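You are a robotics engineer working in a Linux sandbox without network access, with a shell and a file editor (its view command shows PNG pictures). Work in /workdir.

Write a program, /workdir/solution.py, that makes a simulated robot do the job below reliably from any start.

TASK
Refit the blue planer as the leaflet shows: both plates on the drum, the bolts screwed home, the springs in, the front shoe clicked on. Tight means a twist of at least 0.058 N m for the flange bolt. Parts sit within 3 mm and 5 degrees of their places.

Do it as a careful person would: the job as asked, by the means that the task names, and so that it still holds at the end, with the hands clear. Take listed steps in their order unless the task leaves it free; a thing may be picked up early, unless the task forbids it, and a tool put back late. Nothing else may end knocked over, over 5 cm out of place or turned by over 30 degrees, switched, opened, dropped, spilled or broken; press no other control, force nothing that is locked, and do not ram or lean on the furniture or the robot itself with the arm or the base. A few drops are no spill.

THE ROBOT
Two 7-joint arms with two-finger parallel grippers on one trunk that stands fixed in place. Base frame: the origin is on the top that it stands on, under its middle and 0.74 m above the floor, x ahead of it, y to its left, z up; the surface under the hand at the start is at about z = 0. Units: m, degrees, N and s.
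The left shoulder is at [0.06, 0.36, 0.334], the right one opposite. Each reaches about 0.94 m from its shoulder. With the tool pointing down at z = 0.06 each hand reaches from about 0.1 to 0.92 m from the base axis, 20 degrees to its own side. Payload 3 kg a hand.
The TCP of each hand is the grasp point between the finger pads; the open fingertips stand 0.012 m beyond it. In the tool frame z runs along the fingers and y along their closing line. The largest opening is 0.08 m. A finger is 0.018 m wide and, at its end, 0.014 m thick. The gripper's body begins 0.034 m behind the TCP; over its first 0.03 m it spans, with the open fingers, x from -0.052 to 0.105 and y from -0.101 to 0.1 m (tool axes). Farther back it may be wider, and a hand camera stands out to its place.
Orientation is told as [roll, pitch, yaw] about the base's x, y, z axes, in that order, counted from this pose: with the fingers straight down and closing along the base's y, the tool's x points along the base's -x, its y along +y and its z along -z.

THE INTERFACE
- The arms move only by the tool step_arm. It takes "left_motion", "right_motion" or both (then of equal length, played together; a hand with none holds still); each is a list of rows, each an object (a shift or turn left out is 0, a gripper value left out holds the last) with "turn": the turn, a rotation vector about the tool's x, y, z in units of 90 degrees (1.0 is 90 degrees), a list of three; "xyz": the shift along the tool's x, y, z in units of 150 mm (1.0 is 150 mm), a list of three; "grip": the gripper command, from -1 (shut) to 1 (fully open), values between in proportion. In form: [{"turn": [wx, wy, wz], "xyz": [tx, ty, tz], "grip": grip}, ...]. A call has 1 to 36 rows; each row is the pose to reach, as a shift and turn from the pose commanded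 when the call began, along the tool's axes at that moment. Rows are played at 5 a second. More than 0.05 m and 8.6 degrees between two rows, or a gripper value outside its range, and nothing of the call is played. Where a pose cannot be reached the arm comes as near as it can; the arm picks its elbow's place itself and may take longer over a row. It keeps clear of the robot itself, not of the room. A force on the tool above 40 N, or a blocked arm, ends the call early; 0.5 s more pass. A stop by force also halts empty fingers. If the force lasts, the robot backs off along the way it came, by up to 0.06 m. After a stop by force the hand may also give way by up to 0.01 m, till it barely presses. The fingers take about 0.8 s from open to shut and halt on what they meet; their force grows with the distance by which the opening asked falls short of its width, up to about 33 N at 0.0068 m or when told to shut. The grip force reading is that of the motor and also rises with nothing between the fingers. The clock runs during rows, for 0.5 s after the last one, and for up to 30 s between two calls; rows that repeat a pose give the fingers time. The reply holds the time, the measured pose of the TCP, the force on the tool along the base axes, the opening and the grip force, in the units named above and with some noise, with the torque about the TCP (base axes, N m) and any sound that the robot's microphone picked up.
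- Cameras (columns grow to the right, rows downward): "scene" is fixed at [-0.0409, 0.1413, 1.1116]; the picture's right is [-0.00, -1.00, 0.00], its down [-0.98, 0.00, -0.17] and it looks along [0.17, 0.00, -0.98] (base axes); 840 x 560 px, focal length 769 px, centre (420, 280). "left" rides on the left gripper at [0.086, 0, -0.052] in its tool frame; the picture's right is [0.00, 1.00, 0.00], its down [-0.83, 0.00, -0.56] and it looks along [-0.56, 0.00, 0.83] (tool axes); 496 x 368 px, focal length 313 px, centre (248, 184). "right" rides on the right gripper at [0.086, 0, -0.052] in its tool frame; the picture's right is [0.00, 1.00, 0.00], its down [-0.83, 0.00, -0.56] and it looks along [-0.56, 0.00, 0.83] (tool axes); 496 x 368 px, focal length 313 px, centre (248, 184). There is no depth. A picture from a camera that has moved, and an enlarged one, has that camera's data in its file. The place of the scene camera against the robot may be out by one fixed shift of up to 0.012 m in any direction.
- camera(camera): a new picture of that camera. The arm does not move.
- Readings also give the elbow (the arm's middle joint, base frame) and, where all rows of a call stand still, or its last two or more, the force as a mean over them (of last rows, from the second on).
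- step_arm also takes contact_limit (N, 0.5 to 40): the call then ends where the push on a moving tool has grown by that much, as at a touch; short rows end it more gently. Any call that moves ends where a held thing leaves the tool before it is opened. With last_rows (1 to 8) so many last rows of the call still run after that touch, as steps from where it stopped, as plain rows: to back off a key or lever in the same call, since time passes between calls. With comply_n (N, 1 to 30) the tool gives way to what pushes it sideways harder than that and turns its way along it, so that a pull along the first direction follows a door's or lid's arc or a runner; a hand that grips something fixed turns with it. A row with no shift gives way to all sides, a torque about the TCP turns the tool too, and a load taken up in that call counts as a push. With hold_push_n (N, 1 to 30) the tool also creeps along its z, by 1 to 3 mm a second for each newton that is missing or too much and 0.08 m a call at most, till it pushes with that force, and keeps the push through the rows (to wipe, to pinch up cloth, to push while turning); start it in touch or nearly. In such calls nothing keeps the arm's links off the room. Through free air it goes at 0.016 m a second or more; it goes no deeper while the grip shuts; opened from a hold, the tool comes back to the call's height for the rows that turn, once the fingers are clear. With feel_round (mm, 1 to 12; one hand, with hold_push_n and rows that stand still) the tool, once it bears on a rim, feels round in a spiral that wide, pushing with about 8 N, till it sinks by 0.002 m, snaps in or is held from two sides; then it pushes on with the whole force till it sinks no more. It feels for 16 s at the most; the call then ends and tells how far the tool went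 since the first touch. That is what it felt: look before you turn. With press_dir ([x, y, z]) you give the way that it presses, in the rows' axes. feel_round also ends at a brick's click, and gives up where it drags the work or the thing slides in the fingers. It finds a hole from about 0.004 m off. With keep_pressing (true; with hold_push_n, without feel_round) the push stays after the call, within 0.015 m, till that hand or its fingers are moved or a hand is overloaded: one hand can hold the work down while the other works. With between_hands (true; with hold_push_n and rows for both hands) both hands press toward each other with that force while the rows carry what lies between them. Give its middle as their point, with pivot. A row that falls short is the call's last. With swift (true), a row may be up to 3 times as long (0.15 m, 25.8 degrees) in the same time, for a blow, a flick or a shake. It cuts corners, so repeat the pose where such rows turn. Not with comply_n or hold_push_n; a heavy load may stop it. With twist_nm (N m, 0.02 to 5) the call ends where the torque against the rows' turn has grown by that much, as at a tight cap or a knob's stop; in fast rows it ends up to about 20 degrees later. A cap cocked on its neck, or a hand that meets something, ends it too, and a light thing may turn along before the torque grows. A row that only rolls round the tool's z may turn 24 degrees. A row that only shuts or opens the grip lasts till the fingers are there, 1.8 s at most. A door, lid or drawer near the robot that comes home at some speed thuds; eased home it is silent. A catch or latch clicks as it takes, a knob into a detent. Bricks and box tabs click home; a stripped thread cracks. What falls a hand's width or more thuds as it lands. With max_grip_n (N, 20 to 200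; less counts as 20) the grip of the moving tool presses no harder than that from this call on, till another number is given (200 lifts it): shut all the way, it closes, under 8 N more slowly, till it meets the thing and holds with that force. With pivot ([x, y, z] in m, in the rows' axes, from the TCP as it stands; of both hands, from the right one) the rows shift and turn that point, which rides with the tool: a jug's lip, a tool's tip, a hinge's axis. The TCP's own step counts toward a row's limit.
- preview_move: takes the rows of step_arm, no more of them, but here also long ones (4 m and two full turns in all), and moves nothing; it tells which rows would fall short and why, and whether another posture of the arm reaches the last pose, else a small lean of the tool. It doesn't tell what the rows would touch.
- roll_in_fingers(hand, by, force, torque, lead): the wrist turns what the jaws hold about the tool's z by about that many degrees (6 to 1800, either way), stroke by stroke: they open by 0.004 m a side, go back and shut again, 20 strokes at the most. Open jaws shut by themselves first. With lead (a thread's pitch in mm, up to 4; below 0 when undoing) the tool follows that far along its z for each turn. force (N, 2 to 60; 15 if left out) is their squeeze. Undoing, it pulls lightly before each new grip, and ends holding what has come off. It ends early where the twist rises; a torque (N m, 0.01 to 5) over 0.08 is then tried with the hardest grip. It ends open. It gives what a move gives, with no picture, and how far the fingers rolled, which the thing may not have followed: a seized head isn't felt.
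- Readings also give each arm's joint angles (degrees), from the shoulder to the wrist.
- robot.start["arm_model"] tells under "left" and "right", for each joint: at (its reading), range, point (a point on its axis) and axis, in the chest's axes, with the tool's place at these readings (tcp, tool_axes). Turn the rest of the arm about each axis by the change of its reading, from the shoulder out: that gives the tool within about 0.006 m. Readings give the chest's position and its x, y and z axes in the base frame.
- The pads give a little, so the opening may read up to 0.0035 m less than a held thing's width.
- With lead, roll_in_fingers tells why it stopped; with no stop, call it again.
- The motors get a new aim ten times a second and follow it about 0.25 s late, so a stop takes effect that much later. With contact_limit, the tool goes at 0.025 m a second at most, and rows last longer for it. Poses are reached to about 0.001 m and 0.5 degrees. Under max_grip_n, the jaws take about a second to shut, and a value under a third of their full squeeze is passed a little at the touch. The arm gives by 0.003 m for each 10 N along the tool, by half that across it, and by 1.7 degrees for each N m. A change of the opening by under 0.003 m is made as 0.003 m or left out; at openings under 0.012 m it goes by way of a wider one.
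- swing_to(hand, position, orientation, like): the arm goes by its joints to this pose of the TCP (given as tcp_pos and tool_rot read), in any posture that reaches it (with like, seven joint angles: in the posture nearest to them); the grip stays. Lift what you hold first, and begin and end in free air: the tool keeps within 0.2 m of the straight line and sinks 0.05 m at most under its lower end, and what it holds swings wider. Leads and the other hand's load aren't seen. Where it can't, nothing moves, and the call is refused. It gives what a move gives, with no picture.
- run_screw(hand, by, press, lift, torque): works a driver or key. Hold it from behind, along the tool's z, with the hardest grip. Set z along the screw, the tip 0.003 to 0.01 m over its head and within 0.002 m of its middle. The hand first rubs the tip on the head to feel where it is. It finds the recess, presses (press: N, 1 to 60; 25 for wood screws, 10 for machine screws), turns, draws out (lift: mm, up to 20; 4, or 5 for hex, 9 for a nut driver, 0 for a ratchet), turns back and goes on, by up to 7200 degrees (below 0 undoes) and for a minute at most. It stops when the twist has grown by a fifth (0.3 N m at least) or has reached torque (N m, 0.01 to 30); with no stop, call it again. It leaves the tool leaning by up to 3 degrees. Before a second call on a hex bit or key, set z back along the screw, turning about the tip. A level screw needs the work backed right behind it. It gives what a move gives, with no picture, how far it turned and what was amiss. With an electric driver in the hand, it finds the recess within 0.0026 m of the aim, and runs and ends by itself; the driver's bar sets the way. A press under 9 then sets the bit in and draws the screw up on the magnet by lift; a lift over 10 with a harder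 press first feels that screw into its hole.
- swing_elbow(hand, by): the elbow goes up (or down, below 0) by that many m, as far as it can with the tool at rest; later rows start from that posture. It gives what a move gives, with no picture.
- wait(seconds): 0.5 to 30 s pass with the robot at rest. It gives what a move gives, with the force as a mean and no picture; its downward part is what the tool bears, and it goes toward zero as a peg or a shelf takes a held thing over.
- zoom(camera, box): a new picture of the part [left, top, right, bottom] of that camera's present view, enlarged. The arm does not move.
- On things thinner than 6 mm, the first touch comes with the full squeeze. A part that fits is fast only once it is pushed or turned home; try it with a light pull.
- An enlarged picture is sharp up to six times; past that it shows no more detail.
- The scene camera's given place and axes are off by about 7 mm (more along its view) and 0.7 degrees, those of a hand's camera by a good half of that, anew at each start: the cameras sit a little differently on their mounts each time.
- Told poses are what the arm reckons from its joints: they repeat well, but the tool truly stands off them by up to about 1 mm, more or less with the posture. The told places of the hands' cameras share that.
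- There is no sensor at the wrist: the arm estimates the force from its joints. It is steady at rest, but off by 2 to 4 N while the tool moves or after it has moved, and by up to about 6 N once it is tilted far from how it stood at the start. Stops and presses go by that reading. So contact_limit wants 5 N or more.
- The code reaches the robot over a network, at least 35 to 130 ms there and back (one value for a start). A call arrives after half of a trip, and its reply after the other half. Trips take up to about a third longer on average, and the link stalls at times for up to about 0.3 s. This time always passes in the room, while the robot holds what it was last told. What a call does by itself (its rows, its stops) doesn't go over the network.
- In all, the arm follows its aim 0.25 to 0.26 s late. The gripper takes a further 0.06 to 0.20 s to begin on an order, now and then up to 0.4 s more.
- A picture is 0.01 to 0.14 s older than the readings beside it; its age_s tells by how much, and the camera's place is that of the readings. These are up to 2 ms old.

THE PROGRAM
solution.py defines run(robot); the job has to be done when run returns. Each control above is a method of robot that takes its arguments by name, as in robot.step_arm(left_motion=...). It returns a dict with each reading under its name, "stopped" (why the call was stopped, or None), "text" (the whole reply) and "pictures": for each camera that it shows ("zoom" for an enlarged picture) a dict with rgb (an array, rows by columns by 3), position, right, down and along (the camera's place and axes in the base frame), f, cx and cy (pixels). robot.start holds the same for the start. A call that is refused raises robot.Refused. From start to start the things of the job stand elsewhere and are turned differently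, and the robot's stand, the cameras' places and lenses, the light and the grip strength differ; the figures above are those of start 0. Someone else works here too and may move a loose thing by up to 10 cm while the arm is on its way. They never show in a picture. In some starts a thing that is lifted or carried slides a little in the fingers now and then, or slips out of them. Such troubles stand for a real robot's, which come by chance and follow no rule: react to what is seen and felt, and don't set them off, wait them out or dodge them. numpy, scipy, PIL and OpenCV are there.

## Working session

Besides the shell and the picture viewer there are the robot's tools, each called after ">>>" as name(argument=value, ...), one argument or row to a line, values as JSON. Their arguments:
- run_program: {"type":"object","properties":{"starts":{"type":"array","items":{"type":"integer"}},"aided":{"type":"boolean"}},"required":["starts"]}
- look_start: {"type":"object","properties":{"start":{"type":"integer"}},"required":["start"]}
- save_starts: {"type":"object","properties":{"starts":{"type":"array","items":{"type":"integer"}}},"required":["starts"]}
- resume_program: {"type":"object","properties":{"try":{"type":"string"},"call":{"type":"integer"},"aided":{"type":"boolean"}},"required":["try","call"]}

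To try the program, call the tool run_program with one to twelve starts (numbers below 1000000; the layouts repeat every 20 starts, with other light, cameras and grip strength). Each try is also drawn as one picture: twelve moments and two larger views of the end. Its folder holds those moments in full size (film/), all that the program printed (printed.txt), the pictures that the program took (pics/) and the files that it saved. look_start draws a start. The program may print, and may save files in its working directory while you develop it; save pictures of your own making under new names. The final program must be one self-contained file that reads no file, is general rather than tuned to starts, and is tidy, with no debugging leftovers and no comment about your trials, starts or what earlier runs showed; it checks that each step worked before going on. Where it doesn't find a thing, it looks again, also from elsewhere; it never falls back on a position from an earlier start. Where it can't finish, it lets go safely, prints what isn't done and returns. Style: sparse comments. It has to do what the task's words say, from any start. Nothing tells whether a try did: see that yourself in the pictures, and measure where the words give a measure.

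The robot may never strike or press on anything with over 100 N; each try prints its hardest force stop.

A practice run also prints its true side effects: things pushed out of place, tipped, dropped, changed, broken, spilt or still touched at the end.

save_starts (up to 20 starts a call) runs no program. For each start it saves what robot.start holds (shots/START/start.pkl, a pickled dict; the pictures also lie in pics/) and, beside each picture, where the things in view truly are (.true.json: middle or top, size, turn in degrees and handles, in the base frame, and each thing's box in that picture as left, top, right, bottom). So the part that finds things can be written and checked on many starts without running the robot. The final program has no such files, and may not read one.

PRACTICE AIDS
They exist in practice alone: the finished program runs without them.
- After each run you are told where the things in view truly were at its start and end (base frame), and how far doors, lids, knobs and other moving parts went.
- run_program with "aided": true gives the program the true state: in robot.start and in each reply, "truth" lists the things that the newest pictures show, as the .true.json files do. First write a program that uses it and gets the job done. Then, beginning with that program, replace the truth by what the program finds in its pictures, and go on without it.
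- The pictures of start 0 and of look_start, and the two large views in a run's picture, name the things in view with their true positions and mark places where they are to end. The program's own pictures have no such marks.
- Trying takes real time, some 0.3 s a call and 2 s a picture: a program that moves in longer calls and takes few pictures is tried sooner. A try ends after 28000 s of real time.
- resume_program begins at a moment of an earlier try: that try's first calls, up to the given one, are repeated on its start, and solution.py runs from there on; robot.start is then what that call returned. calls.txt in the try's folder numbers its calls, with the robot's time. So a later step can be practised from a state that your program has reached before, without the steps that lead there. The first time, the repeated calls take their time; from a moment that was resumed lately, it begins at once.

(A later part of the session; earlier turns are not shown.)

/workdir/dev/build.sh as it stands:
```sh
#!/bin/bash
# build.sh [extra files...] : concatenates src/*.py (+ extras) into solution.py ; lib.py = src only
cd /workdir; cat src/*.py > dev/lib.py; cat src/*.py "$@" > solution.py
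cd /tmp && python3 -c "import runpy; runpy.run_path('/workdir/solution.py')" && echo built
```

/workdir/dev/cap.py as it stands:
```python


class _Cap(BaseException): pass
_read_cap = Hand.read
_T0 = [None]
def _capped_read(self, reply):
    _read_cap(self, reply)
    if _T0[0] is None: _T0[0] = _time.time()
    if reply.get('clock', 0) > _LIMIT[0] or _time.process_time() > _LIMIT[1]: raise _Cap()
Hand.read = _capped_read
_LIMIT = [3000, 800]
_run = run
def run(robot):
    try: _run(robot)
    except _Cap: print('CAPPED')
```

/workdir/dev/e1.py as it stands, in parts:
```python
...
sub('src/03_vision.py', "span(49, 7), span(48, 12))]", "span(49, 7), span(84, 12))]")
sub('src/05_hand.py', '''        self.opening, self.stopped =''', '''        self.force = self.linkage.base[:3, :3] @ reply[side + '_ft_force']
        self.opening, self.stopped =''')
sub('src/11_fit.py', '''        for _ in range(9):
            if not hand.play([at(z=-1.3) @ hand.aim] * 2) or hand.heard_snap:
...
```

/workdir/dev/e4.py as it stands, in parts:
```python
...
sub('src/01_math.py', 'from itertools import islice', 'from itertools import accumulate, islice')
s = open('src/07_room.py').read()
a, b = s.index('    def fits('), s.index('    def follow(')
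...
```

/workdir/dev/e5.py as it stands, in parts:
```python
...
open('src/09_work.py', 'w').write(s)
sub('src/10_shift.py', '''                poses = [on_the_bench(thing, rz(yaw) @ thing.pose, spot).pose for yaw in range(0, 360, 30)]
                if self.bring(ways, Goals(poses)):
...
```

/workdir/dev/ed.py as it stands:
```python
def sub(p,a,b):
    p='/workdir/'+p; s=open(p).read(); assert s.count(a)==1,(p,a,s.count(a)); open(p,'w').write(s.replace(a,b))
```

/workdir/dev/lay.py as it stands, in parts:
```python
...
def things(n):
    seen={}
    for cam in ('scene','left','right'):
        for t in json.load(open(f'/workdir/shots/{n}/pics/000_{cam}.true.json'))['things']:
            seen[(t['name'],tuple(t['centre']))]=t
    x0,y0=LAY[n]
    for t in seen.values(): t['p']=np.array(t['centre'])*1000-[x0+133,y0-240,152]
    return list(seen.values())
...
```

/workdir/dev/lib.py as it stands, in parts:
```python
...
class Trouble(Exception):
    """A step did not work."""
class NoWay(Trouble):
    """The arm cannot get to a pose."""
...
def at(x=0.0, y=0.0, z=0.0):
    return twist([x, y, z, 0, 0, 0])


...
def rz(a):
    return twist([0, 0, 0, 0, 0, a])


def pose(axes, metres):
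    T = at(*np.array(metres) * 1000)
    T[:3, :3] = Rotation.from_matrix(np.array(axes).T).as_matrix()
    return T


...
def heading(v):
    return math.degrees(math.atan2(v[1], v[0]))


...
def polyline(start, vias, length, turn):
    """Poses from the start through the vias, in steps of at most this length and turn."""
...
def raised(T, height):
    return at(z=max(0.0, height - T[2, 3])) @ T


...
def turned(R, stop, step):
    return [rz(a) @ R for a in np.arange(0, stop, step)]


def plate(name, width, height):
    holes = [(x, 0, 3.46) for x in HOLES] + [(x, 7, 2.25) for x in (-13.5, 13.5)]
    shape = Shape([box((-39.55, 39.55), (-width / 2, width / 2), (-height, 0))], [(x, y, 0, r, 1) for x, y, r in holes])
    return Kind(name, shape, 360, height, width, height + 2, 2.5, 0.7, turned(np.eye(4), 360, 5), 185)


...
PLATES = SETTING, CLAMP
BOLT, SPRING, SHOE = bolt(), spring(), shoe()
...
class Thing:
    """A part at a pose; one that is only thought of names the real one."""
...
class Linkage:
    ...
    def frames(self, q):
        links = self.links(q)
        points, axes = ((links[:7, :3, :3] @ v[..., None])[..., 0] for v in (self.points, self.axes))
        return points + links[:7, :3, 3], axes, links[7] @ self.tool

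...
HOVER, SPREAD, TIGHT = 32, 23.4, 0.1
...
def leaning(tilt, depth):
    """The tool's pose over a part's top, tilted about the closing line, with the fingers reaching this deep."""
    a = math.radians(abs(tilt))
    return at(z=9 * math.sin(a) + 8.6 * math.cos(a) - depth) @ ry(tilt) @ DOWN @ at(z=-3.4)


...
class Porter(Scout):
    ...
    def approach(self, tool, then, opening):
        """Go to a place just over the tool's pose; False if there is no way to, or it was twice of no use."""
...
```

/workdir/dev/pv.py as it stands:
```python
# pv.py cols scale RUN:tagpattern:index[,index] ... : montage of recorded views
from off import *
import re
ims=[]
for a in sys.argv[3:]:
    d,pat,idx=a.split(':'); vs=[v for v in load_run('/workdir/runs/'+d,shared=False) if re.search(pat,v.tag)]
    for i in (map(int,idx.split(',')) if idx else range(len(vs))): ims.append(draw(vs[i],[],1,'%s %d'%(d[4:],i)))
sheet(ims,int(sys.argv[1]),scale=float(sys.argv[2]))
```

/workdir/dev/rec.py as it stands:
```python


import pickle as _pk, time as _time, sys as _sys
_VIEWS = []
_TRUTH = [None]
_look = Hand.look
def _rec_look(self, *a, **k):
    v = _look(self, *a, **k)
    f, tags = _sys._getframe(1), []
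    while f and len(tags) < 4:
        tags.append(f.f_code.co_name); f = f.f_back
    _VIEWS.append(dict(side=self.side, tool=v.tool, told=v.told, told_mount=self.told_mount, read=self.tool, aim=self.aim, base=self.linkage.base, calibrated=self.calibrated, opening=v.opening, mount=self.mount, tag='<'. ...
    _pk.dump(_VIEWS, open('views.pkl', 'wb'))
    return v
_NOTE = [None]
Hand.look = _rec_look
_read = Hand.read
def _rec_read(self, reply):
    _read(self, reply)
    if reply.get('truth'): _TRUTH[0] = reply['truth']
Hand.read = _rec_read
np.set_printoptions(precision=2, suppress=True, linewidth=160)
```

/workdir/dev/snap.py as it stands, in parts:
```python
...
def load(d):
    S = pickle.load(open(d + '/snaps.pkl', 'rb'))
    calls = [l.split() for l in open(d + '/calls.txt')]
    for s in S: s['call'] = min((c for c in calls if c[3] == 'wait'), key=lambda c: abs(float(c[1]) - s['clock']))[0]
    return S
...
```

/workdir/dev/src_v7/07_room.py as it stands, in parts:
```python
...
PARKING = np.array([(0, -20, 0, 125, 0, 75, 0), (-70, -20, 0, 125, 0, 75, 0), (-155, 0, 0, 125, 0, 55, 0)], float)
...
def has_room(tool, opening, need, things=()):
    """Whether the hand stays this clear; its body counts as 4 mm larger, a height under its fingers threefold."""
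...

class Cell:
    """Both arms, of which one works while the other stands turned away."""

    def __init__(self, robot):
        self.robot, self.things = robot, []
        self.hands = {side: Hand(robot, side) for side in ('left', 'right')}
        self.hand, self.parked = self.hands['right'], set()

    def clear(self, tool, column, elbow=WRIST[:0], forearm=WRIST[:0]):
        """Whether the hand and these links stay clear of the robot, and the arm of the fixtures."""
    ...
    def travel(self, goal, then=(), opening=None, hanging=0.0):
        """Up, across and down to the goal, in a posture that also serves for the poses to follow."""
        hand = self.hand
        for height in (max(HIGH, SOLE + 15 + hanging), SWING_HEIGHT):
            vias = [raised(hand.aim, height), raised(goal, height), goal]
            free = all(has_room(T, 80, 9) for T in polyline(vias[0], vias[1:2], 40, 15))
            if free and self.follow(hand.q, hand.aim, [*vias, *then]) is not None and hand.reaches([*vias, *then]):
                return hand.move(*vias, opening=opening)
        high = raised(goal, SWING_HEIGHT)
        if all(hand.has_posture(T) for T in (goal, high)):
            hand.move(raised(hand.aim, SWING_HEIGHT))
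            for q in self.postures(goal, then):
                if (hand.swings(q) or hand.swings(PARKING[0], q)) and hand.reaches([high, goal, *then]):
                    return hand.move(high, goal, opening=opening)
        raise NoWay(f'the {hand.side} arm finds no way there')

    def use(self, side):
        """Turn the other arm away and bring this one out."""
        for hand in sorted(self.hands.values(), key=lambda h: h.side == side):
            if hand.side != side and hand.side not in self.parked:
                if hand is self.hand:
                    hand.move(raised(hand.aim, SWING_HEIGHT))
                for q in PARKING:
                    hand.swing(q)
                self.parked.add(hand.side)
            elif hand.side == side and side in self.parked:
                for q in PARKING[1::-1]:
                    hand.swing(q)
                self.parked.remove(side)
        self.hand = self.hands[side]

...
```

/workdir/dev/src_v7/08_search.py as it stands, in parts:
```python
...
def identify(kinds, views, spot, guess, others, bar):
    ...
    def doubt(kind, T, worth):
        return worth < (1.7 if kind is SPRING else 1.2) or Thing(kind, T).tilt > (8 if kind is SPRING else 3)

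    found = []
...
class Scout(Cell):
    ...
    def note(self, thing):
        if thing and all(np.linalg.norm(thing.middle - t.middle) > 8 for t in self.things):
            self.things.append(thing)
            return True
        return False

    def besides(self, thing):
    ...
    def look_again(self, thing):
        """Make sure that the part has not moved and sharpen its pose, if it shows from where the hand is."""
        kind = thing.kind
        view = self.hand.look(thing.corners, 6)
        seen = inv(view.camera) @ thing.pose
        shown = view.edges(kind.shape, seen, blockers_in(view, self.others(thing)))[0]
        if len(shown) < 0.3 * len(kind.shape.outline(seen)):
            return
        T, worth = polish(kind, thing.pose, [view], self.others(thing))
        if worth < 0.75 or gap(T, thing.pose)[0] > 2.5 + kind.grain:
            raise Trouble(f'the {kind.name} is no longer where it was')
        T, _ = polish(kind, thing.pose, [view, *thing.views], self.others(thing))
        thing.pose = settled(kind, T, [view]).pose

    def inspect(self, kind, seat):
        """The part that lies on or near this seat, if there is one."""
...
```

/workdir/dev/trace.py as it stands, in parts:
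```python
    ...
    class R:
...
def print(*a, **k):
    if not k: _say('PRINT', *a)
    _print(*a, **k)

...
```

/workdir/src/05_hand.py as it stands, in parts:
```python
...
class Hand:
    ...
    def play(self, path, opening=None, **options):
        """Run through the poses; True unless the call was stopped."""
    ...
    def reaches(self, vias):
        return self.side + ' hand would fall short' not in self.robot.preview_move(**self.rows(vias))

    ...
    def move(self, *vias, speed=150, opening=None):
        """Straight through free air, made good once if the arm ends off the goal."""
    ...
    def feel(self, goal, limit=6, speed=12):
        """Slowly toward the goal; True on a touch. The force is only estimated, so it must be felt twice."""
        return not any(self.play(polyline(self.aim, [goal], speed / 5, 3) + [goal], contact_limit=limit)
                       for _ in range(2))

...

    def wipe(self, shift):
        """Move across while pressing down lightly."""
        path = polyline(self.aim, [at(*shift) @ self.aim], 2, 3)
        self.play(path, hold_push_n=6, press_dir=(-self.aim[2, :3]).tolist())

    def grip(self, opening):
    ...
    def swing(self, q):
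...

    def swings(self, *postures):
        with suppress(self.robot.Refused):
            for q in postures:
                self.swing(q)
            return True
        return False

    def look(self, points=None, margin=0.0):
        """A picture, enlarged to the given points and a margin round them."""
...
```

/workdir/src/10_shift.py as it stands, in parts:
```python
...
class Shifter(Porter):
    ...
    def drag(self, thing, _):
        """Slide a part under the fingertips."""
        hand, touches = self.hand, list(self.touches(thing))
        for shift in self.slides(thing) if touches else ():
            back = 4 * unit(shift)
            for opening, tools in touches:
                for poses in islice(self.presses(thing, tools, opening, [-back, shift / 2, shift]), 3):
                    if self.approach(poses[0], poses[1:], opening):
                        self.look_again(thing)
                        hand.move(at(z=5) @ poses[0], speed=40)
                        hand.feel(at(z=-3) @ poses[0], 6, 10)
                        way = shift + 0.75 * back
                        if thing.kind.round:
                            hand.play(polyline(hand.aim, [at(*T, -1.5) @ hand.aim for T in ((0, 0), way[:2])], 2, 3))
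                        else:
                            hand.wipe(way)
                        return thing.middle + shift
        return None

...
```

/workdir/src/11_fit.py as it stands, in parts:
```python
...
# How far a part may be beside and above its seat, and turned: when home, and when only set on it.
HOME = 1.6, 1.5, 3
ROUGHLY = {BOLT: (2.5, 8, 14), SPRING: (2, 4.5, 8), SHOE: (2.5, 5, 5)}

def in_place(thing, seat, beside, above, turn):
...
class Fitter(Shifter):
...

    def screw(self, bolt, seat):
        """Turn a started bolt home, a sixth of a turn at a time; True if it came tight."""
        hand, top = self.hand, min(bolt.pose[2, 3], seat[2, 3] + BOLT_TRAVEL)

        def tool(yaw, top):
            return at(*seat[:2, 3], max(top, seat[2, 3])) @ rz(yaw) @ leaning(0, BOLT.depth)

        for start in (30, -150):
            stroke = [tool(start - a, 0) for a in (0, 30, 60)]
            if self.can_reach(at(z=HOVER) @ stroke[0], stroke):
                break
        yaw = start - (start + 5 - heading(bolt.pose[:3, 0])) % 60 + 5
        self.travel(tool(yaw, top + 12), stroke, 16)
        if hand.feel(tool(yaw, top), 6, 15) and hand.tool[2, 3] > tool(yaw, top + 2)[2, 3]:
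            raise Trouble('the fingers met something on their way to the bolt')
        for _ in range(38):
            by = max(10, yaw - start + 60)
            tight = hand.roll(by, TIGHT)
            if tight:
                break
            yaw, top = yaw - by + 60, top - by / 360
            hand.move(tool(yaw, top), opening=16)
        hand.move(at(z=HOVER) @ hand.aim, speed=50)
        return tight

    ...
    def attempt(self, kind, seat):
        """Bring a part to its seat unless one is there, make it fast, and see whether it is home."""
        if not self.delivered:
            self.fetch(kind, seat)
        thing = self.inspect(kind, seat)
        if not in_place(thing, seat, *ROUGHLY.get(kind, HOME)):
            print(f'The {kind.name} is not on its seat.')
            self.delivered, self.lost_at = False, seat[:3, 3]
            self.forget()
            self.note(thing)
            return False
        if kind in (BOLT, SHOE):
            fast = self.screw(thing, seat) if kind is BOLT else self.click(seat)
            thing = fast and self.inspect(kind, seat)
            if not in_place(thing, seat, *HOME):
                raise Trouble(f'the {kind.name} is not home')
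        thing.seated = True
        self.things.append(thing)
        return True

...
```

```bash
cd /workdir/dev; python3 pv.py 4 0.8 '056_start34:in_hand|register|inspect|scan_planer:0,1,2,3,4,5,6,7,8,9,10,11'
```

```text
(no output)
```

View /workdir/view/a.png

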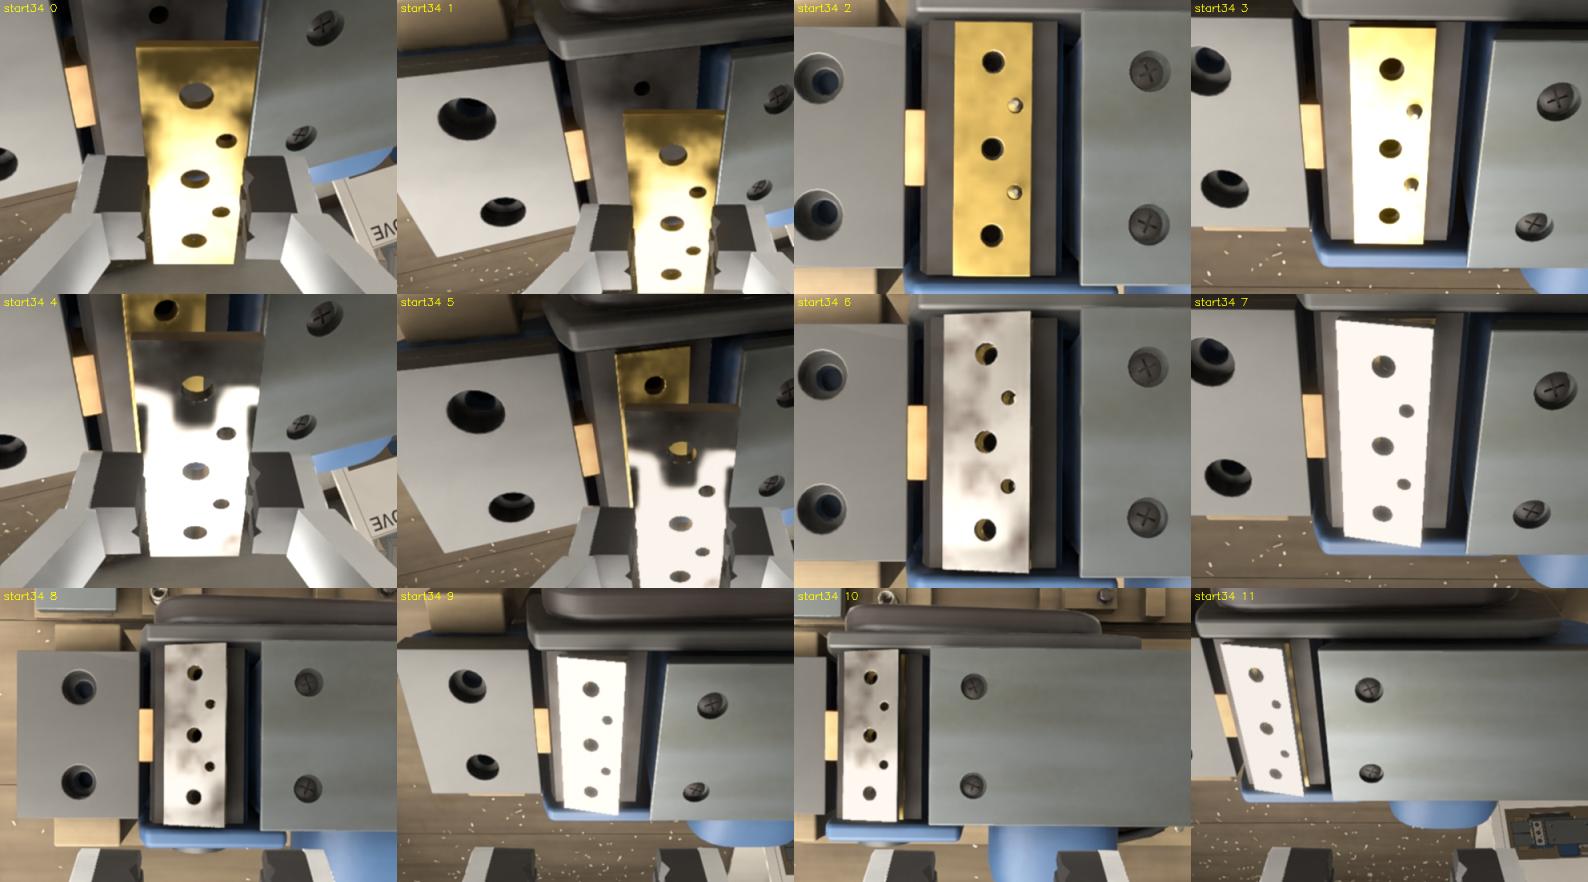

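```bash
cd /workdir; awk '$1>=1165' runs/056_start34/trace.txt | cut -c1-150 | head -24; ls runs/056_start34/film; grep -h -A12 -E "in_hand" runs/05[3-6]*/trace.txt | grep -E "in_hand|inspect" | grep -B1 -E "inspect.*plate" | grep -v "^--" | paste - - | sed -E 's/.*slid/slid/; s/ +/ /g; s/err.*//; s/[0-9]+ inspect ->//' | sort -t@ -k1,1 | awk '{print}' | grep clamp | cut -c1-120
```

```text
 1169 scan ([ 197.    5. -140.]) -> None  [0s] 
 1173 scan ([ 137.  -85. -140.]) -> None  [0s] 
 1176 scan ([ -73. -205. -140.]) -> None  [0s] 
 1179 scan ([  17. -205. -140.]) -> None  [0s] 
 1184 scan ([ 227.  -85. -140.]) -> None  [0s] 
 1186    swing left [47. 21.  9. 94. 34. 55. 98.]
 1190 scan ([ 107. -205. -140.]) -> None  [0s] 
 1193    swing left [  79.   29.   -9.   84.  -26.   44. -123.]
 1200 scan ([ 107. -295. -140.]) -> None  [0s] 
 1203 scan ([ 257. -205. -140.]) -> None  [0s] 
 1203 PRINT Setback: no clamp plate was found.
 1206 recover () -> None  [0s] 
 1208    swing left [  0. -20.   0. 125.   0.  75.   0.]
 1210    stop: stopped (left hand): passed its limit at 40 N (the readings are from after the stop)e is now the measured one  at [336.7  157.83 240.42
 1210 bring_out (right) RAISED Trouble the left arm was stopped: stopped (left hand): the force on the tool passed its limit at 40 N (the readings are
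 1210 PRINT Setback: the left arm was stopped: stopped (left hand): the force on the tool passed its limit at 40 N (the readings are from after the st
 1212 recover () -> None  [0s] 
 1213    swing left [  0. -20.   0. 125.   0.  75.   0.]
 1214    stop: stopped (left hand): passed its limit at 48 N (the readings are from after the stop)e is now the measured one  at [332.75 157.03 273.41
 1214 bring_out (right) RAISED Trouble the left arm was stopped: stopped (left hand): the force on the tool passed its limit at 48 N (the readings are
 1214 PRINT Setback: the left arm was stopped: stopped (left hand): the force on the tool passed its limit at 48 N (the readings are from after the st
 1217 recover () -> None  [0s] 
 1218    swing left [  0. -20.   0. 125.   0.  75.   0.]
 1219    stop: stopped (left hand): passed its limit at 40 N (the readings are from after the stop)e is now the measured one  at [328.3  160.63 304.9 
00_0s.png
01_40s.png
02_84s.png
03_144s.png
04_203s.png
05_290s.png
06_367s.png
07_525s.png
08_723s.png
09_910s.png
10_1067s.png
11_1237s.png
slid [ 0. 0. -0.1 0.2 -0.4 -0.1]	  clamp plate@[ 0.1 -0.1 4.3] yaw -0 tilt 0 [1.36] [1s] 
slid [ 0.1 -0. 0.2 0. -0.3 -0.1]	  clamp plate@[0.6 0.7 4. ] yaw -0 tilt 0 [1.4] [1s] 
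slid [ 0.1 -0. 3.4 0.2 -0.4 -0.1]	  clamp plate@[-0.3 -0. 4.3] yaw -0 tilt 0 [1.37] [1s] 
slid [ 0.1 -0.1 -0.1 -0.3 0. 0.1]	  clamp plate@[-0. 0.4 4. ] yaw -0 tilt 0 [1.42] [1s] 
slid [ 0.1 -0.1 -0.2 -0.4 -0.4 0. ]	  clamp plate@[0.7 0. 4.6] yaw -0 tilt 0 [1.41] [1s] 
slid [ 0.1 -0.1 0.1 -0.4 -0.2 0.1]	  clamp plate@[ 0.3 -0.1 4.1] yaw -0 tilt 0 [1.41] [1s] 
slid [ 0.1 0.1 -0.3 0.3 0. -0. ]	  clamp plate@[0.1 0.1 4.1] yaw -0 tilt 0 [1.37] [1s] 
slid [ 0.2 -0. -0.6 -0.1 -0.4 0.1]	  clamp plate@[0.3 0.6 4.1] yaw -0 tilt 0 
slid [ 0.2 -0.1 1.9 -0.2 -0.3 -0.1]	  clamp plate@[0.2 0.5 4.2] yaw -1 tilt 0 
slid [ 1. -0. 0.9 0. -0.1 0. ]	  clamp plate@[0.7 0.5 4. ] yaw 1 tilt 0 
slid [ 1.3 -0.1 2.1 0. -0.5 -0.1]	  clamp plate@[ 0.1 -0.1 5.2] yaw 0 tilt 0 [1.38] [1s] 
slid [-0. -0. -0.3 0. 0.1 -0.1]	  clamp plate@[-0.2 0.6 4.2] yaw -0 tilt 0 
slid [-0. -0. 4.1 0.1 -0.3 -0.1]	  clamp plate@[-0.1 -1.7 6.2] yaw -0 tilt 9 [1.38, 1.38] [5s] 
slid [-0. -0.1 0.3 -0.1 0.1 -0.1]	  clamp plate@[0.4 0.1 5. ] yaw 0 tilt 0 
slid [-0.1 -0. -0.3 -0.1 0. -0.2]	  clamp plate@[-0.1 0.6 4.1] yaw 0 tilt 0 
slid [-0.1 -0. -0.4 -0. -0. -0. ]	  clamp plate@[-0.1 0.4 4.4] yaw 1 tilt 0 
slid [-0.1 -0. 0.3 -0.1 0.3 0.2]	  clamp plate@[0. 0.5 4.7] yaw 0 tilt 0 
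slid [-0.1 -0. 0.4 0.2 0.1 -0. ]	  clamp plate@[0. 0.1 4.5] yaw -0 tilt 0 
slid [-0.1 -0. 0.7 0.1 -0.6 0. ]	  clamp plate@[0.4 0.2 4.3] yaw -0 tilt 0 
slid [-0.1 -0.1 -0.3 -0.1 0.2 0.1]	  clamp plate@[-0.2 0.5 4.5] yaw -1 tilt 0 
slid [-0.1 -0.1 4. 0. 0.1 -0.1]	  clamp plate@[-0.1 0.2 4.4] yaw -0 tilt 0 [1.35] [1s] 
slid [-0.2 -0. -0.2 0.1 0.1 -0.1]	  clamp plate@[-0.3 0.1 4.4] yaw -0 tilt 0 [1.34] [1s] 
slid [-0.2 -0.1 -0.2 -0.1 -0.3 -0. ]	  clamp plate@[0.5 0.2 4.4] yaw 0 tilt 0 [1.4] [1s] 
slid [-0.2 -0.1 0.3 -0.1 0.4 -0. ]	  clamp plate@[0.1 0. 4.3] yaw 1 tilt 0 
slid [-0.2 -0.1 0.6 -0.2 0.3 -0.1]	  clamp plate@[0.4 0.7 4.9] yaw 0 tilt 0 
slid [-0.2 -0.1 0.8 0.2 0.1 -0.1]	  clamp plate@[-0. 0.2 4.6] yaw -0 tilt 0 [1.4] [1s] 
slid [-0.3 -0. -0.7 0.1 0.2 -0.1]	  clamp plate@[-0.4 0.4 4.3] yaw -0 tilt 0 [1.34] [1s] 
slid [-0.3 -0.1 -0.2 -0.1 0.4 -0.1]	  clamp plate@[-0.2 0.6 4.2] yaw -1 tilt 0 [1.36] [1s] 
slid [-0.3 0. -0.1 0.3 0.4 -0.1]	  clamp plate@[0.2 0.8 4.1] yaw -0 tilt 0 
```

View /workdir/runs/056_start34/film.png

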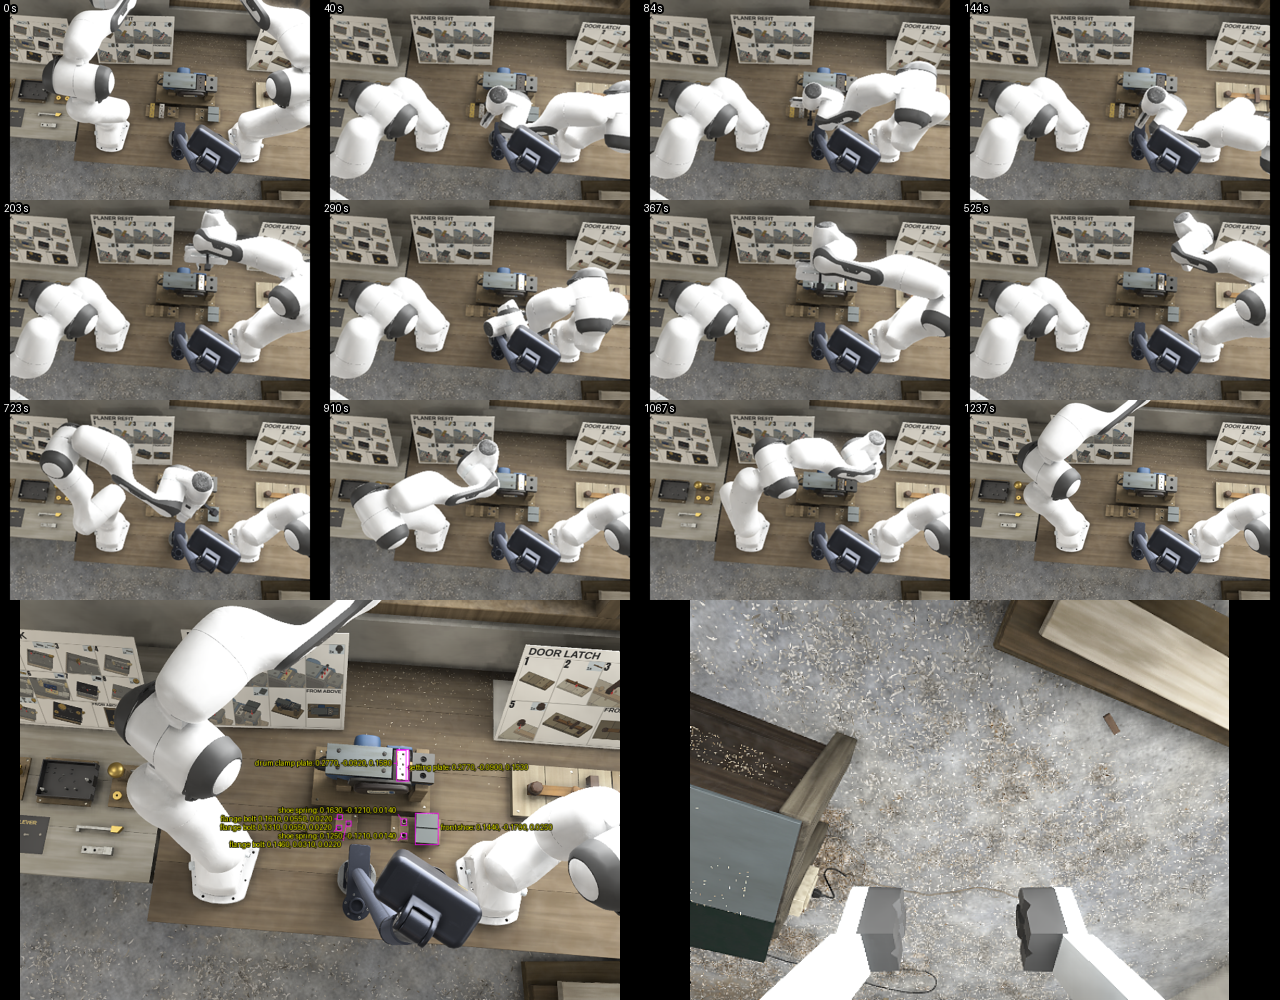

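```bash
cd /workdir; cat dev/snap.py; cat dev/x4.py | head -30; PYTHONPATH=dev python3 - <<'E'
from ed import sub
sub('src/07_room.py','''                if (hand.swings(q) or hand.swings(PARKING[0], q)) and hand.reaches([high, goal, *then]):
                    return hand.move(high, goal, opening=opening)
        raise NoWay(f'the {hand.side} arm finds no way there')
''','''                if swing(hand, q) and hand.reaches([high, goal, *then]):
                    return hand.move(high, goal, opening=opening)
        raise NoWay(f'the {hand.side} arm finds no way there')
''')
sub('src/07_room.py','''class Cell:
''','''def swing(hand, q):
    """Go by the joints to a posture, drawn in where the hand would sweep through something; False if no way is free."""
    first, last = (np.r_[p[0], PARKING[0, 1:]] for p in (hand.q, q))
    for route in [q], [PARKING[0], q], [first, q], [first, PARKING[0], q], [PARKING[0], last, q], [first, last, q]:
        sweep = np.linspace([hand.q, *route[:-1]], route, 10)[1:-1].reshape(-1, 7) if hand.calibrated else ()
        if all(has_room(hand.linkage.frames(p)[2], 80, 0) for p in sweep):
            with suppress(hand.robot.Refused):
                for posture in route:
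                    hand.swing(posture)
                return True
    return False


class Cell:
''')
sub('src/07_room.py','''                for q in PARKING:
                    hand.swing(q)
                self.parked.add(hand.side)
''','''                if not all(swing(hand, q) for q in PARKING):
                    raise NoWay(f'the {hand.side} arm cannot be turned away')
                self.parked.add(hand.side)
''')
sub('src/05_hand.py','''    def swings(self, *postures):
        with suppress(self.robot.Refused):
            for q in postures:
                self.swing(q)
            return True
        return False

''','')
sub('src/05_hand.py','''    def wipe(self, shift):
        """Move across while pressing down lightly."""
        path = polyline(self.aim, [at(*shift) @ self.aim], 2, 3)
        self.play(path, hold_push_n=6, press_dir=(-self.aim[2, :3]).tolist())
''','''    def wipe(self, vias, speed=10):
        """Move across while pressing down lightly."""
        self.play(polyline(self.aim, vias, speed / 5, 3), hold_push_n=6, press_dir=(-self.aim[2, :3]).tolist())
''')
sub('src/10_shift.py','hand.wipe(way)','hand.wipe([at(*way) @ hand.aim])')
sub('src/08_search.py','''        if thing and all(np.linalg.norm(thing.middle - t.middle) > 8 for t in self.things):
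            self.things.append(thing)
            return True
        return False
''','''        if thing and all(np.linalg.norm(thing.middle - known.middle) > 8 for known in self.things
                         if known.kind is thing.kind or not known.seated):
            self.things.append(thing)
''')
sub('src/08_search.py','''            raise Trouble(f'the {kind.name} is no longer where it was')
''','''            self.lost_at = thing.middle
            raise Trouble(f'the {kind.name} is no longer where it was')
''')
sub('src/08_search.py','''        return worth < (1.7 if kind is SPRING else 1.2) or Thing(kind, T).tilt > (8 if kind is SPRING else 3)
''','''        sure = {SPRING: 1.7, BOLT: 1.2}.get(kind, 1.28)
        return worth < sure or Thing(kind, T).tilt > (8 if kind is SPRING else 3)
''')
sub('src/11_fit.py','''    def screw(self, bolt, seat):
''','''    def nudge(self, plate, seat):
        """Slide a plate that rides on its pins to its seat and round there, under two fingertips, till it drops."""
        hand, now = self.hand, at(*plate.pose[:3, 3]) @ rz(heading(plate.pose[:3, 0]))
        for touch in (at(y=-3) @ rz(yaw) @ leaning(0, 0) for yaw in (90, -90)):
            if self.approach(now @ touch, [seat @ touch], 42):
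                hand.move(at(z=6) @ now @ touch, speed=40)
                hand.feel(at(z=-3) @ now @ touch, 6, 10)
                goal = raised(seat @ touch, hand.aim[2, 3])
                ring = [at(*1.3 * R[:3, 0]) @ goal for R in turned(rz(heading(goal[:3, 3] - hand.aim[:3, 3])), 361, 45)]
                hand.wipe([goal, *ring, goal], 4)
                return hand.move(at(z=HOVER) @ hand.aim, speed=30)

    def screw(self, bolt, seat):
''')
sub('src/11_fit.py','''        thing = self.inspect(kind, seat)
        if not in_place(thing, seat, *ROUGHLY.get(kind, HOME)):
''','''        thing = self.inspect(kind, seat)
        for _ in range(3):
            if kind in PLATES and in_place(thing, seat, *ON_PINS) and not in_place(thing, seat, *HOME):
                self.nudge(thing, seat)
                thing = self.inspect(kind, seat)
        if not in_place(thing, seat, *ROUGHLY.get(kind, HOME)):
''')
sub('src/11_fit.py','''HOME = 1.6, 1.5, 3
''','''HOME, ON_PINS = (1.6, 1.5, 3), (7, 8, 22)
''')
E
grep -n "self.note(" src/*.py; awk 'length>120 {print FILENAME": "FNR": "length}' src/*.py; dev/build.sh; cd dev; python3 snap.py 056_start34:2; python3 -c "
import pickle
for s in pickle.load(open('../runs/056_start34/snaps.pkl','rb')): print(s['tag'][:40], s['clock'])"; awk '$2>199 && $2<208' ../runs/056_start34/calls.txt
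```

```text
# snap.py RUNDIR : list snapshots;  snap.py RUNDIR:i RUNDIR:i ... : write dev/state.py for resume
import sys, pickle, base64
def load(d):
    S = pickle.load(open(d + '/snaps.pkl', 'rb'))
    calls = [l.split() for l in open(d + '/calls.txt')]
    for s in S: s['call'] = min((c for c in calls if c[3] == 'wait'), key=lambda c: abs(float(c[1]) - s['clock']))[0]
    return S
if ':' not in sys.argv[1]:
    for i, s in enumerate(load(sys.argv[1])): print(i, 'call', s['call'], s['tag'][:90])
else:
    out = []
    for a in sys.argv[1:]:
        d, i = a.split(':'); s = load(d)[int(i)]; out.append(s); print(d, 'call', s['call'], s['tag'][:60])
    open('/workdir/dev/state.py', 'w').write("""import base64 as _b64
_STATES = _pk.loads(_b64.b64decode(%r))
def _resumed(robot):
    return _restore(robot, min(_STATES, key=lambda s: abs(s['clock'] - robot.start['clock']) + sum(np.abs(h['q'] - robot.start[k + '_joint angles']).sum() for k, h in s['hands'].items())))
""" % base64.b64encode(pickle.dumps(out)))
def run(robot):
    c = _resumed(robot)
    c.forget()
    for kind, seat in SEATS[5:]:
        try: c.fit_part(kind, seat)
        except Trouble as t: print(t)
    c.hand.move(raised(c.hand.aim, SWING_HEIGHT))
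src/08_search.py:114:                    self.note(self.examine(view.camera[:3, 3], middle, length))
src/08_search.py:126:        self.note(identify([kind], self.pair(spot, 25 + kind.radius), spot, guess, self.others(), 1.2))
src/11_fit.py:96:            self.note(thing)
built
fetch (setting plate, [0.  0.  2.3 0.  0 29.2
fetch (clamp plate, [0.  0.  5.8 0.  0.  177.9
fetch (clamp plate, [0.  0.  5.8 0.  0.  211.0
fetch (clamp plate, [0.  0.  5.8 0.  0.  656.4
120 200.2 s step_arm
121 200.4 s preview_move
122 202.8 s step_arm
123 202.9 s zoom
124 203.1 s preview_move
125 205.3 s step_arm
126 205.4 s zoomTraceback (most recent call last):
  File "/workdir/dev/snap.py", line 13, in <module>
    d, i = a.split(':'); s = load(d)[int(i)]; out.append(s); print(d, 'call', s['call'], s['tag'][:60])
                             ~~~~^^^
  File "/workdir/dev/snap.py", line 4, in load
    S = pickle.load(open(d + '/snaps.pkl', 'rb'))
                    ~~~~^^^^^^^^^^^^^^^^^^^^^^^^
FileNotFoundError: [Errno 2] No such file or directory: '056_start34/snaps.pkl'
```

```bash
cd /workdir; cat > dev/askew.py <<'E'

_rng = np.random.default_rng(int(abs(_time.time() * 1000)) % 100000 + __import__('os').getpid())
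_entries, _ASKEW = entries, set()
def entries(kind, seat):
    if kind in PLATES and kind not in _ASKEW:
        _ASKEW.add(kind); a = _rng.uniform(0, 2 * np.pi); r = _rng.uniform(1.8, 3.5)
        d = (r * np.cos(a), min(1.2, r * np.sin(a)), _rng.choice([0, 0, 4, -4])); print('askew', kind.name, np.round(d, 1))
        seat = at(d[0], d[1]) @ seat @ rz(d[2])
    return _entries(kind, seat)
SEATS = SEATS[:2]
_LIMIT[0] = 800
E
dev/build.sh dev/rec.py dev/trace.py dev/cap.py dev/askew.py
```

```text
built
```

>>> run_program(
  starts=[1,2,3,9,14,17,18,12],
  aided=true,
)

```text
start 1: the program ran to its end; ended at 212 s after 118 calls; force stops 0; side effects: none; picture: runs/057_start1/film.png
truly, at the start (base frame, m): setting plate middle [0.244, 0.2, 0.021], turned -90.0 degrees; drum clamp plate middle [0.244, 0.148, 0.022], turned -90.0 degrees; shoe spring middle [0.225, -0.071, 0.014], turned -90.0 degrees; shoe spring middle [0.263, -0.071, 0.014], turned -90.0 degrees; flange bolt middle [0.231, 0.105, 0.022], turned -90.0 degrees; flange bolt middle [0.261, 0.105, 0.022], turned -90.0 degrees; flange bolt middle [0.246, 0.081, 0.022], turned -90.0 degrees; front shoe middle [0.244, -0.129, 0.025], turned -90.0 degrees; planer leaflet middle [0.564, 0.235, 0.133], turned -76.0 degrees
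truly, at the end (base frame, m): setting plate middle [0.377, -0.04, 0.153], turned -90.0 degrees; drum clamp plate middle [0.377, -0.04, 0.156], turned -90.0 degrees; shoe spring middle [0.225, -0.071, 0.014], turned -90.0 degrees; shoe spring middle [0.263, -0.071, 0.014], turned -90.0 degrees; flange bolt middle [0.231, 0.105, 0.022], turned -90.0 degrees; flange bolt middle [0.261, 0.105, 0.022], turned -90.0 degrees; flange bolt middle [0.246, 0.081, 0.022], turned -90.0 degrees; front shoe middle [0.244, -0.129, 0.025], turned -90.0 degrees; planer leaflet middle [0.564, 0.235, 0.133], turned -76.0 degrees
askew setting plate [ 1.9 -0.2  4. ]
askew clamp plate [-0.1  1.2  4. ]

start 2: the program ran to its end; ended at 803 s after 450 calls; force stops 0; side effects: none; picture: runs/057_start2/film.png
truly, at the start (base frame, m): setting plate middle [0.194, 0.25, 0.021], turned -90.0 degrees; drum clamp plate middle [0.194, 0.198, 0.022], turned -90.0 degrees; shoe spring middle [0.175, -0.021, 0.014], turned -90.0 degrees; shoe spring middle [0.213, -0.021, 0.014], turned -90.0 degrees; flange bolt middle [0.181, 0.155, 0.022], turned -90.0 degrees; flange bolt middle [0.211, 0.155, 0.022], turned -90.0 degrees; flange bolt middle [0.201, 0.115, 0.019], turned 66.0 degrees; front shoe middle [0.194, -0.079, 0.025], turned -90.0 degrees; planer leaflet middle [0.541, 0.347, 0.133], turned -93.0 degrees
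truly, at the end (base frame, m): setting plate middle [0.327, 0.01, 0.153], turned -90.0 degrees; drum clamp plate middle [-0.046, 0.049, 0.002], turned 98.0 degrees; shoe spring middle [0.175, -0.021, 0.014], turned -90.0 degrees; shoe spring middle [0.213, -0.021, 0.014], turned -90.0 degrees; flange bolt middle [0.181, 0.155, 0.022], turned -90.0 degrees; flange bolt middle [0.211, 0.155, 0.022], turned -90.0 degrees; flange bolt middle [0.165, 0.096, 0.009], turned -115.0 degrees; front shoe middle [0.194, -0.079, 0.025], turned -90.0 degrees
askew setting plate [-1.9  1.2  4. ]
askew clamp plate [-2.6 -2.3  0. ]
Setback: the right arm was stopped: stopped in row 11 (right hand): the held thing left the tool; the commanded pose is now the measured one.
Setback: no clamp plate was found.
CAPPED

start 3: the program ran to its end; ended at 275 s after 162 calls; force stops 0; side effects: none; picture: runs/057_start3/film.png
truly, at the start (base frame, m): setting plate middle [0.244, 0.35, 0.021], turned -90.0 degrees; drum clamp plate middle [0.244, 0.298, 0.022], turned -90.0 degrees; shoe spring middle [0.225, 0.079, 0.014], turned -90.0 degrees; flange bolt middle [0.231, 0.255, 0.022], turned -90.0 degrees; flange bolt middle [0.261, 0.255, 0.022], turned -90.0 degrees; flange bolt middle [0.246, 0.231, 0.022], turned -90.0 degrees; front shoe middle [0.31, -0.099, 0.017], turned 109.0 degrees; planer leaflet middle [0.541, 0.495, 0.133], turned -79.0 degrees
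truly, at the end (base frame, m): setting plate middle [0.377, 0.11, 0.153], turned -90.0 degrees; drum clamp plate middle [0.377, 0.11, 0.156], turned -90.0 degrees; shoe spring middle [0.225, 0.079, 0.014], turned -90.0 degrees; flange bolt middle [0.231, 0.255, 0.022], turned -90.0 degrees; flange bolt middle [0.261, 0.255, 0.022], turned -90.0 degrees; flange bolt middle [0.246, 0.231, 0.022], turned -90.0 degrees; front shoe middle [0.31, -0.099, 0.017], turned 109.0 degrees
askew setting plate [-1.5 -1.7  4. ]
askew clamp plate [ 3.  -0.3  0. ]

start 9: the program ran to its end; ended at 252 s after 129 calls; force stops 0; side effects: none; picture: runs/057_start9/film.png
truly, at the start (base frame, m): setting plate middle [0.244, 0.1, 0.021], turned -90.0 degrees; drum clamp plate middle [0.244, 0.048, 0.022], turned -90.0 degrees; shoe spring middle [0.225, -0.17, 0.014], turned -83.0 degrees; shoe spring middle [0.263, -0.171, 0.014], turned -90.0 degrees; flange bolt middle [0.231, 0.005, 0.022], turned -90.0 degrees; flange bolt middle [0.261, 0.005, 0.022], turned -90.0 degrees; flange bolt middle [0.246, -0.019, 0.022], turned -90.0 degrees; front shoe middle [0.244, -0.229, 0.025], turned -90.0 degrees; planer leaflet middle [0.594, 0.138, 0.133], turned -91.0 degrees
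truly, at the end (base frame, m): setting plate middle [0.377, -0.14, 0.153], turned -90.0 degrees; drum clamp plate middle [0.377, -0.14, 0.156], turned -90.0 degrees; shoe spring middle [0.225, -0.17, 0.014], turned -83.0 degrees; shoe spring middle [0.263, -0.171, 0.014], turned -90.0 degrees; flange bolt middle [0.231, 0.005, 0.022], turned -90.0 degrees; flange bolt middle [0.261, 0.005, 0.022], turned -90.0 degrees; flange bolt middle [0.246, -0.019, 0.022], turned -90.0 degrees; front shoe middle [0.244, -0.229, 0.025], turned -90.0 degrees; planer leaflet middle [0.594, 0.138, 0.133], turned -91.0 degrees
askew setting plate [-3.3 -0.  -4. ]
askew clamp plate [ 2.3 -0.4 -4. ]

start 14: the program ran to its end; ended at 291 s after 183 calls; force stops 0; side effects: none; picture: runs/057_start14/film.png
truly, at the start (base frame, m): setting plate middle [0.144, 0.15, 0.021], turned -90.0 degrees; drum clamp plate middle [0.144, 0.098, 0.022], turned -90.0 degrees; shoe spring middle [0.125, -0.121, 0.014], turned -90.0 degrees; shoe spring middle [0.163, -0.121, 0.014], turned -90.0 degrees; flange bolt middle [0.131, 0.055, 0.022], turned -90.0 degrees; flange bolt middle [0.161, 0.055, 0.022], turned -90.0 degrees; flange bolt middle [0.146, 0.031, 0.022], turned -90.0 degrees; front shoe middle [0.144, -0.179, 0.025], turned -90.0 degrees; planer leaflet middle [0.508, 0.275, 0.133], turned -87.0 degrees
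truly, at the end (base frame, m): setting plate middle [0.277, -0.09, 0.153], turned -89.0 degrees; drum clamp plate middle [0.277, -0.09, 0.156], turned -89.0 degrees; shoe spring middle [0.125, -0.121, 0.014], turned -90.0 degrees; shoe spring middle [0.163, -0.121, 0.014], turned -90.0 degrees; flange bolt middle [0.131, 0.055, 0.022], turned -90.0 degrees; flange bolt middle [0.161, 0.055, 0.022], turned -90.0 degrees; flange bolt middle [0.146, 0.031, 0.022], turned -90.0 degrees; front shoe middle [0.144, -0.179, 0.025], turned -90.0 degrees
askew setting plate [-0.6 -2.7 -4. ]
askew clamp plate [-2.7 -1.2  4. ]

start 17: the program ran to its end; ended at 233 s after 135 calls; force stops 0; side effects: none; picture: runs/057_start17/film.png
truly, at the start (base frame, m): setting plate middle [0.144, 0.2, 0.021], turned -90.0 degrees; drum clamp plate middle [0.144, 0.148, 0.022], turned -90.0 degrees; front shoe middle [0.142, -0.193, 0.017], turned 68.0 degrees; planer leaflet middle [0.517, 0.324, 0.133], turned -90.0 degrees
truly, at the end (base frame, m): setting plate middle [0.277, -0.04, 0.153], turned -90.0 degrees; drum clamp plate middle [0.277, -0.04, 0.156], turned -90.0 degrees; front shoe middle [0.142, -0.193, 0.017], turned 68.0 degrees
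askew setting plate [0.7 1.2 4. ]
askew clamp plate [-2.4  0.  -4. ]

start 18: the program ran to its end; ended at 292 s after 170 calls; force stops 0; side effects: none; picture: runs/057_start18/film.png
truly, at the start (base frame, m): setting plate middle [0.244, 0.3, 0.021], turned -90.0 degrees; drum clamp plate middle [0.244, 0.248, 0.022], turned -90.0 degrees; shoe spring middle [0.225, 0.029, 0.014], turned -90.0 degrees; shoe spring middle [0.244, -0.002, 0.014], turned -79.0 degrees; flange bolt middle [0.231, 0.205, 0.022], turned -90.0 degrees; flange bolt middle [0.261, 0.205, 0.022], turned -90.0 degrees; flange bolt middle [0.246, 0.181, 0.022], turned -90.0 degrees; front shoe middle [0.232, -0.082, 0.018], turned 96.0 degrees; planer leaflet middle [0.552, 0.444, 0.133], turned -76.0 degrees; door key middle [0.333, 0.766, 0.044], turned -90.0 degrees; door knob middle [0.333, 0.815, 0.045], turned -90.0 degrees
truly, at the end (base frame, m): setting plate middle [0.377, 0.06, 0.153], turned -89.0 degrees; drum clamp plate middle [0.377, 0.06, 0.156], turned -89.0 degrees; shoe spring middle [0.225, 0.029, 0.014], turned -90.0 degrees; shoe spring middle [0.244, -0.002, 0.014], turned -79.0 degrees; flange bolt middle [0.231, 0.205, 0.022], turned -90.0 degrees; flange bolt middle [0.261, 0.205, 0.022], turned -90.0 degrees; flange bolt middle [0.246, 0.181, 0.022], turned -90.0 degrees; front shoe middle [0.232, -0.082, 0.018], turned 96.0 degrees
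askew setting plate [-2.  -1.8  0. ]
askew clamp plate [-2.   1.2 -4. ]

start 12: the program ran to its end; ended at 256 s after 141 calls; force stops 0; side effects: none; picture: runs/057_start12/film.png
truly, at the start (base frame, m): setting plate middle [0.194, 0.15, 0.021], turned -90.0 degrees; drum clamp plate middle [0.194, 0.098, 0.022], turned -90.0 degrees; shoe spring middle [0.17, -0.142, 0.014], turned -103.0 degrees; shoe spring middle [0.221, -0.145, 0.014], turned -84.0 degrees; flange bolt middle [0.181, 0.055, 0.022], turned -90.0 degrees; flange bolt middle [0.211, 0.055, 0.022], turned -90.0 degrees; flange bolt middle [0.196, 0.031, 0.022], turned -90.0 degrees; front shoe middle [0.193, -0.237, 0.018], turned -168.0 degrees; planer leaflet middle [0.549, 0.291, 0.133], turned -81.0 degrees
truly, at the end (base frame, m): setting plate middle [0.327, -0.09, 0.153], turned -90.0 degrees; drum clamp plate middle [0.327, -0.09, 0.156], turned -90.0 degrees; shoe spring middle [0.17, -0.142, 0.014], turned -103.0 degrees; shoe spring middle [0.221, -0.145, 0.014], turned -84.0 degrees; flange bolt middle [0.181, 0.055, 0.022], turned -90.0 degrees; flange bolt middle [0.211, 0.055, 0.022], turned -90.0 degrees; flange bolt middle [0.196, 0.031, 0.022], turned -90.0 degrees; front shoe middle [0.193, -0.237, 0.018], turned -168.0 degrees
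askew setting plate [-0.8 -3.   0. ]
askew clamp plate [2.4 1.2 4. ]
```

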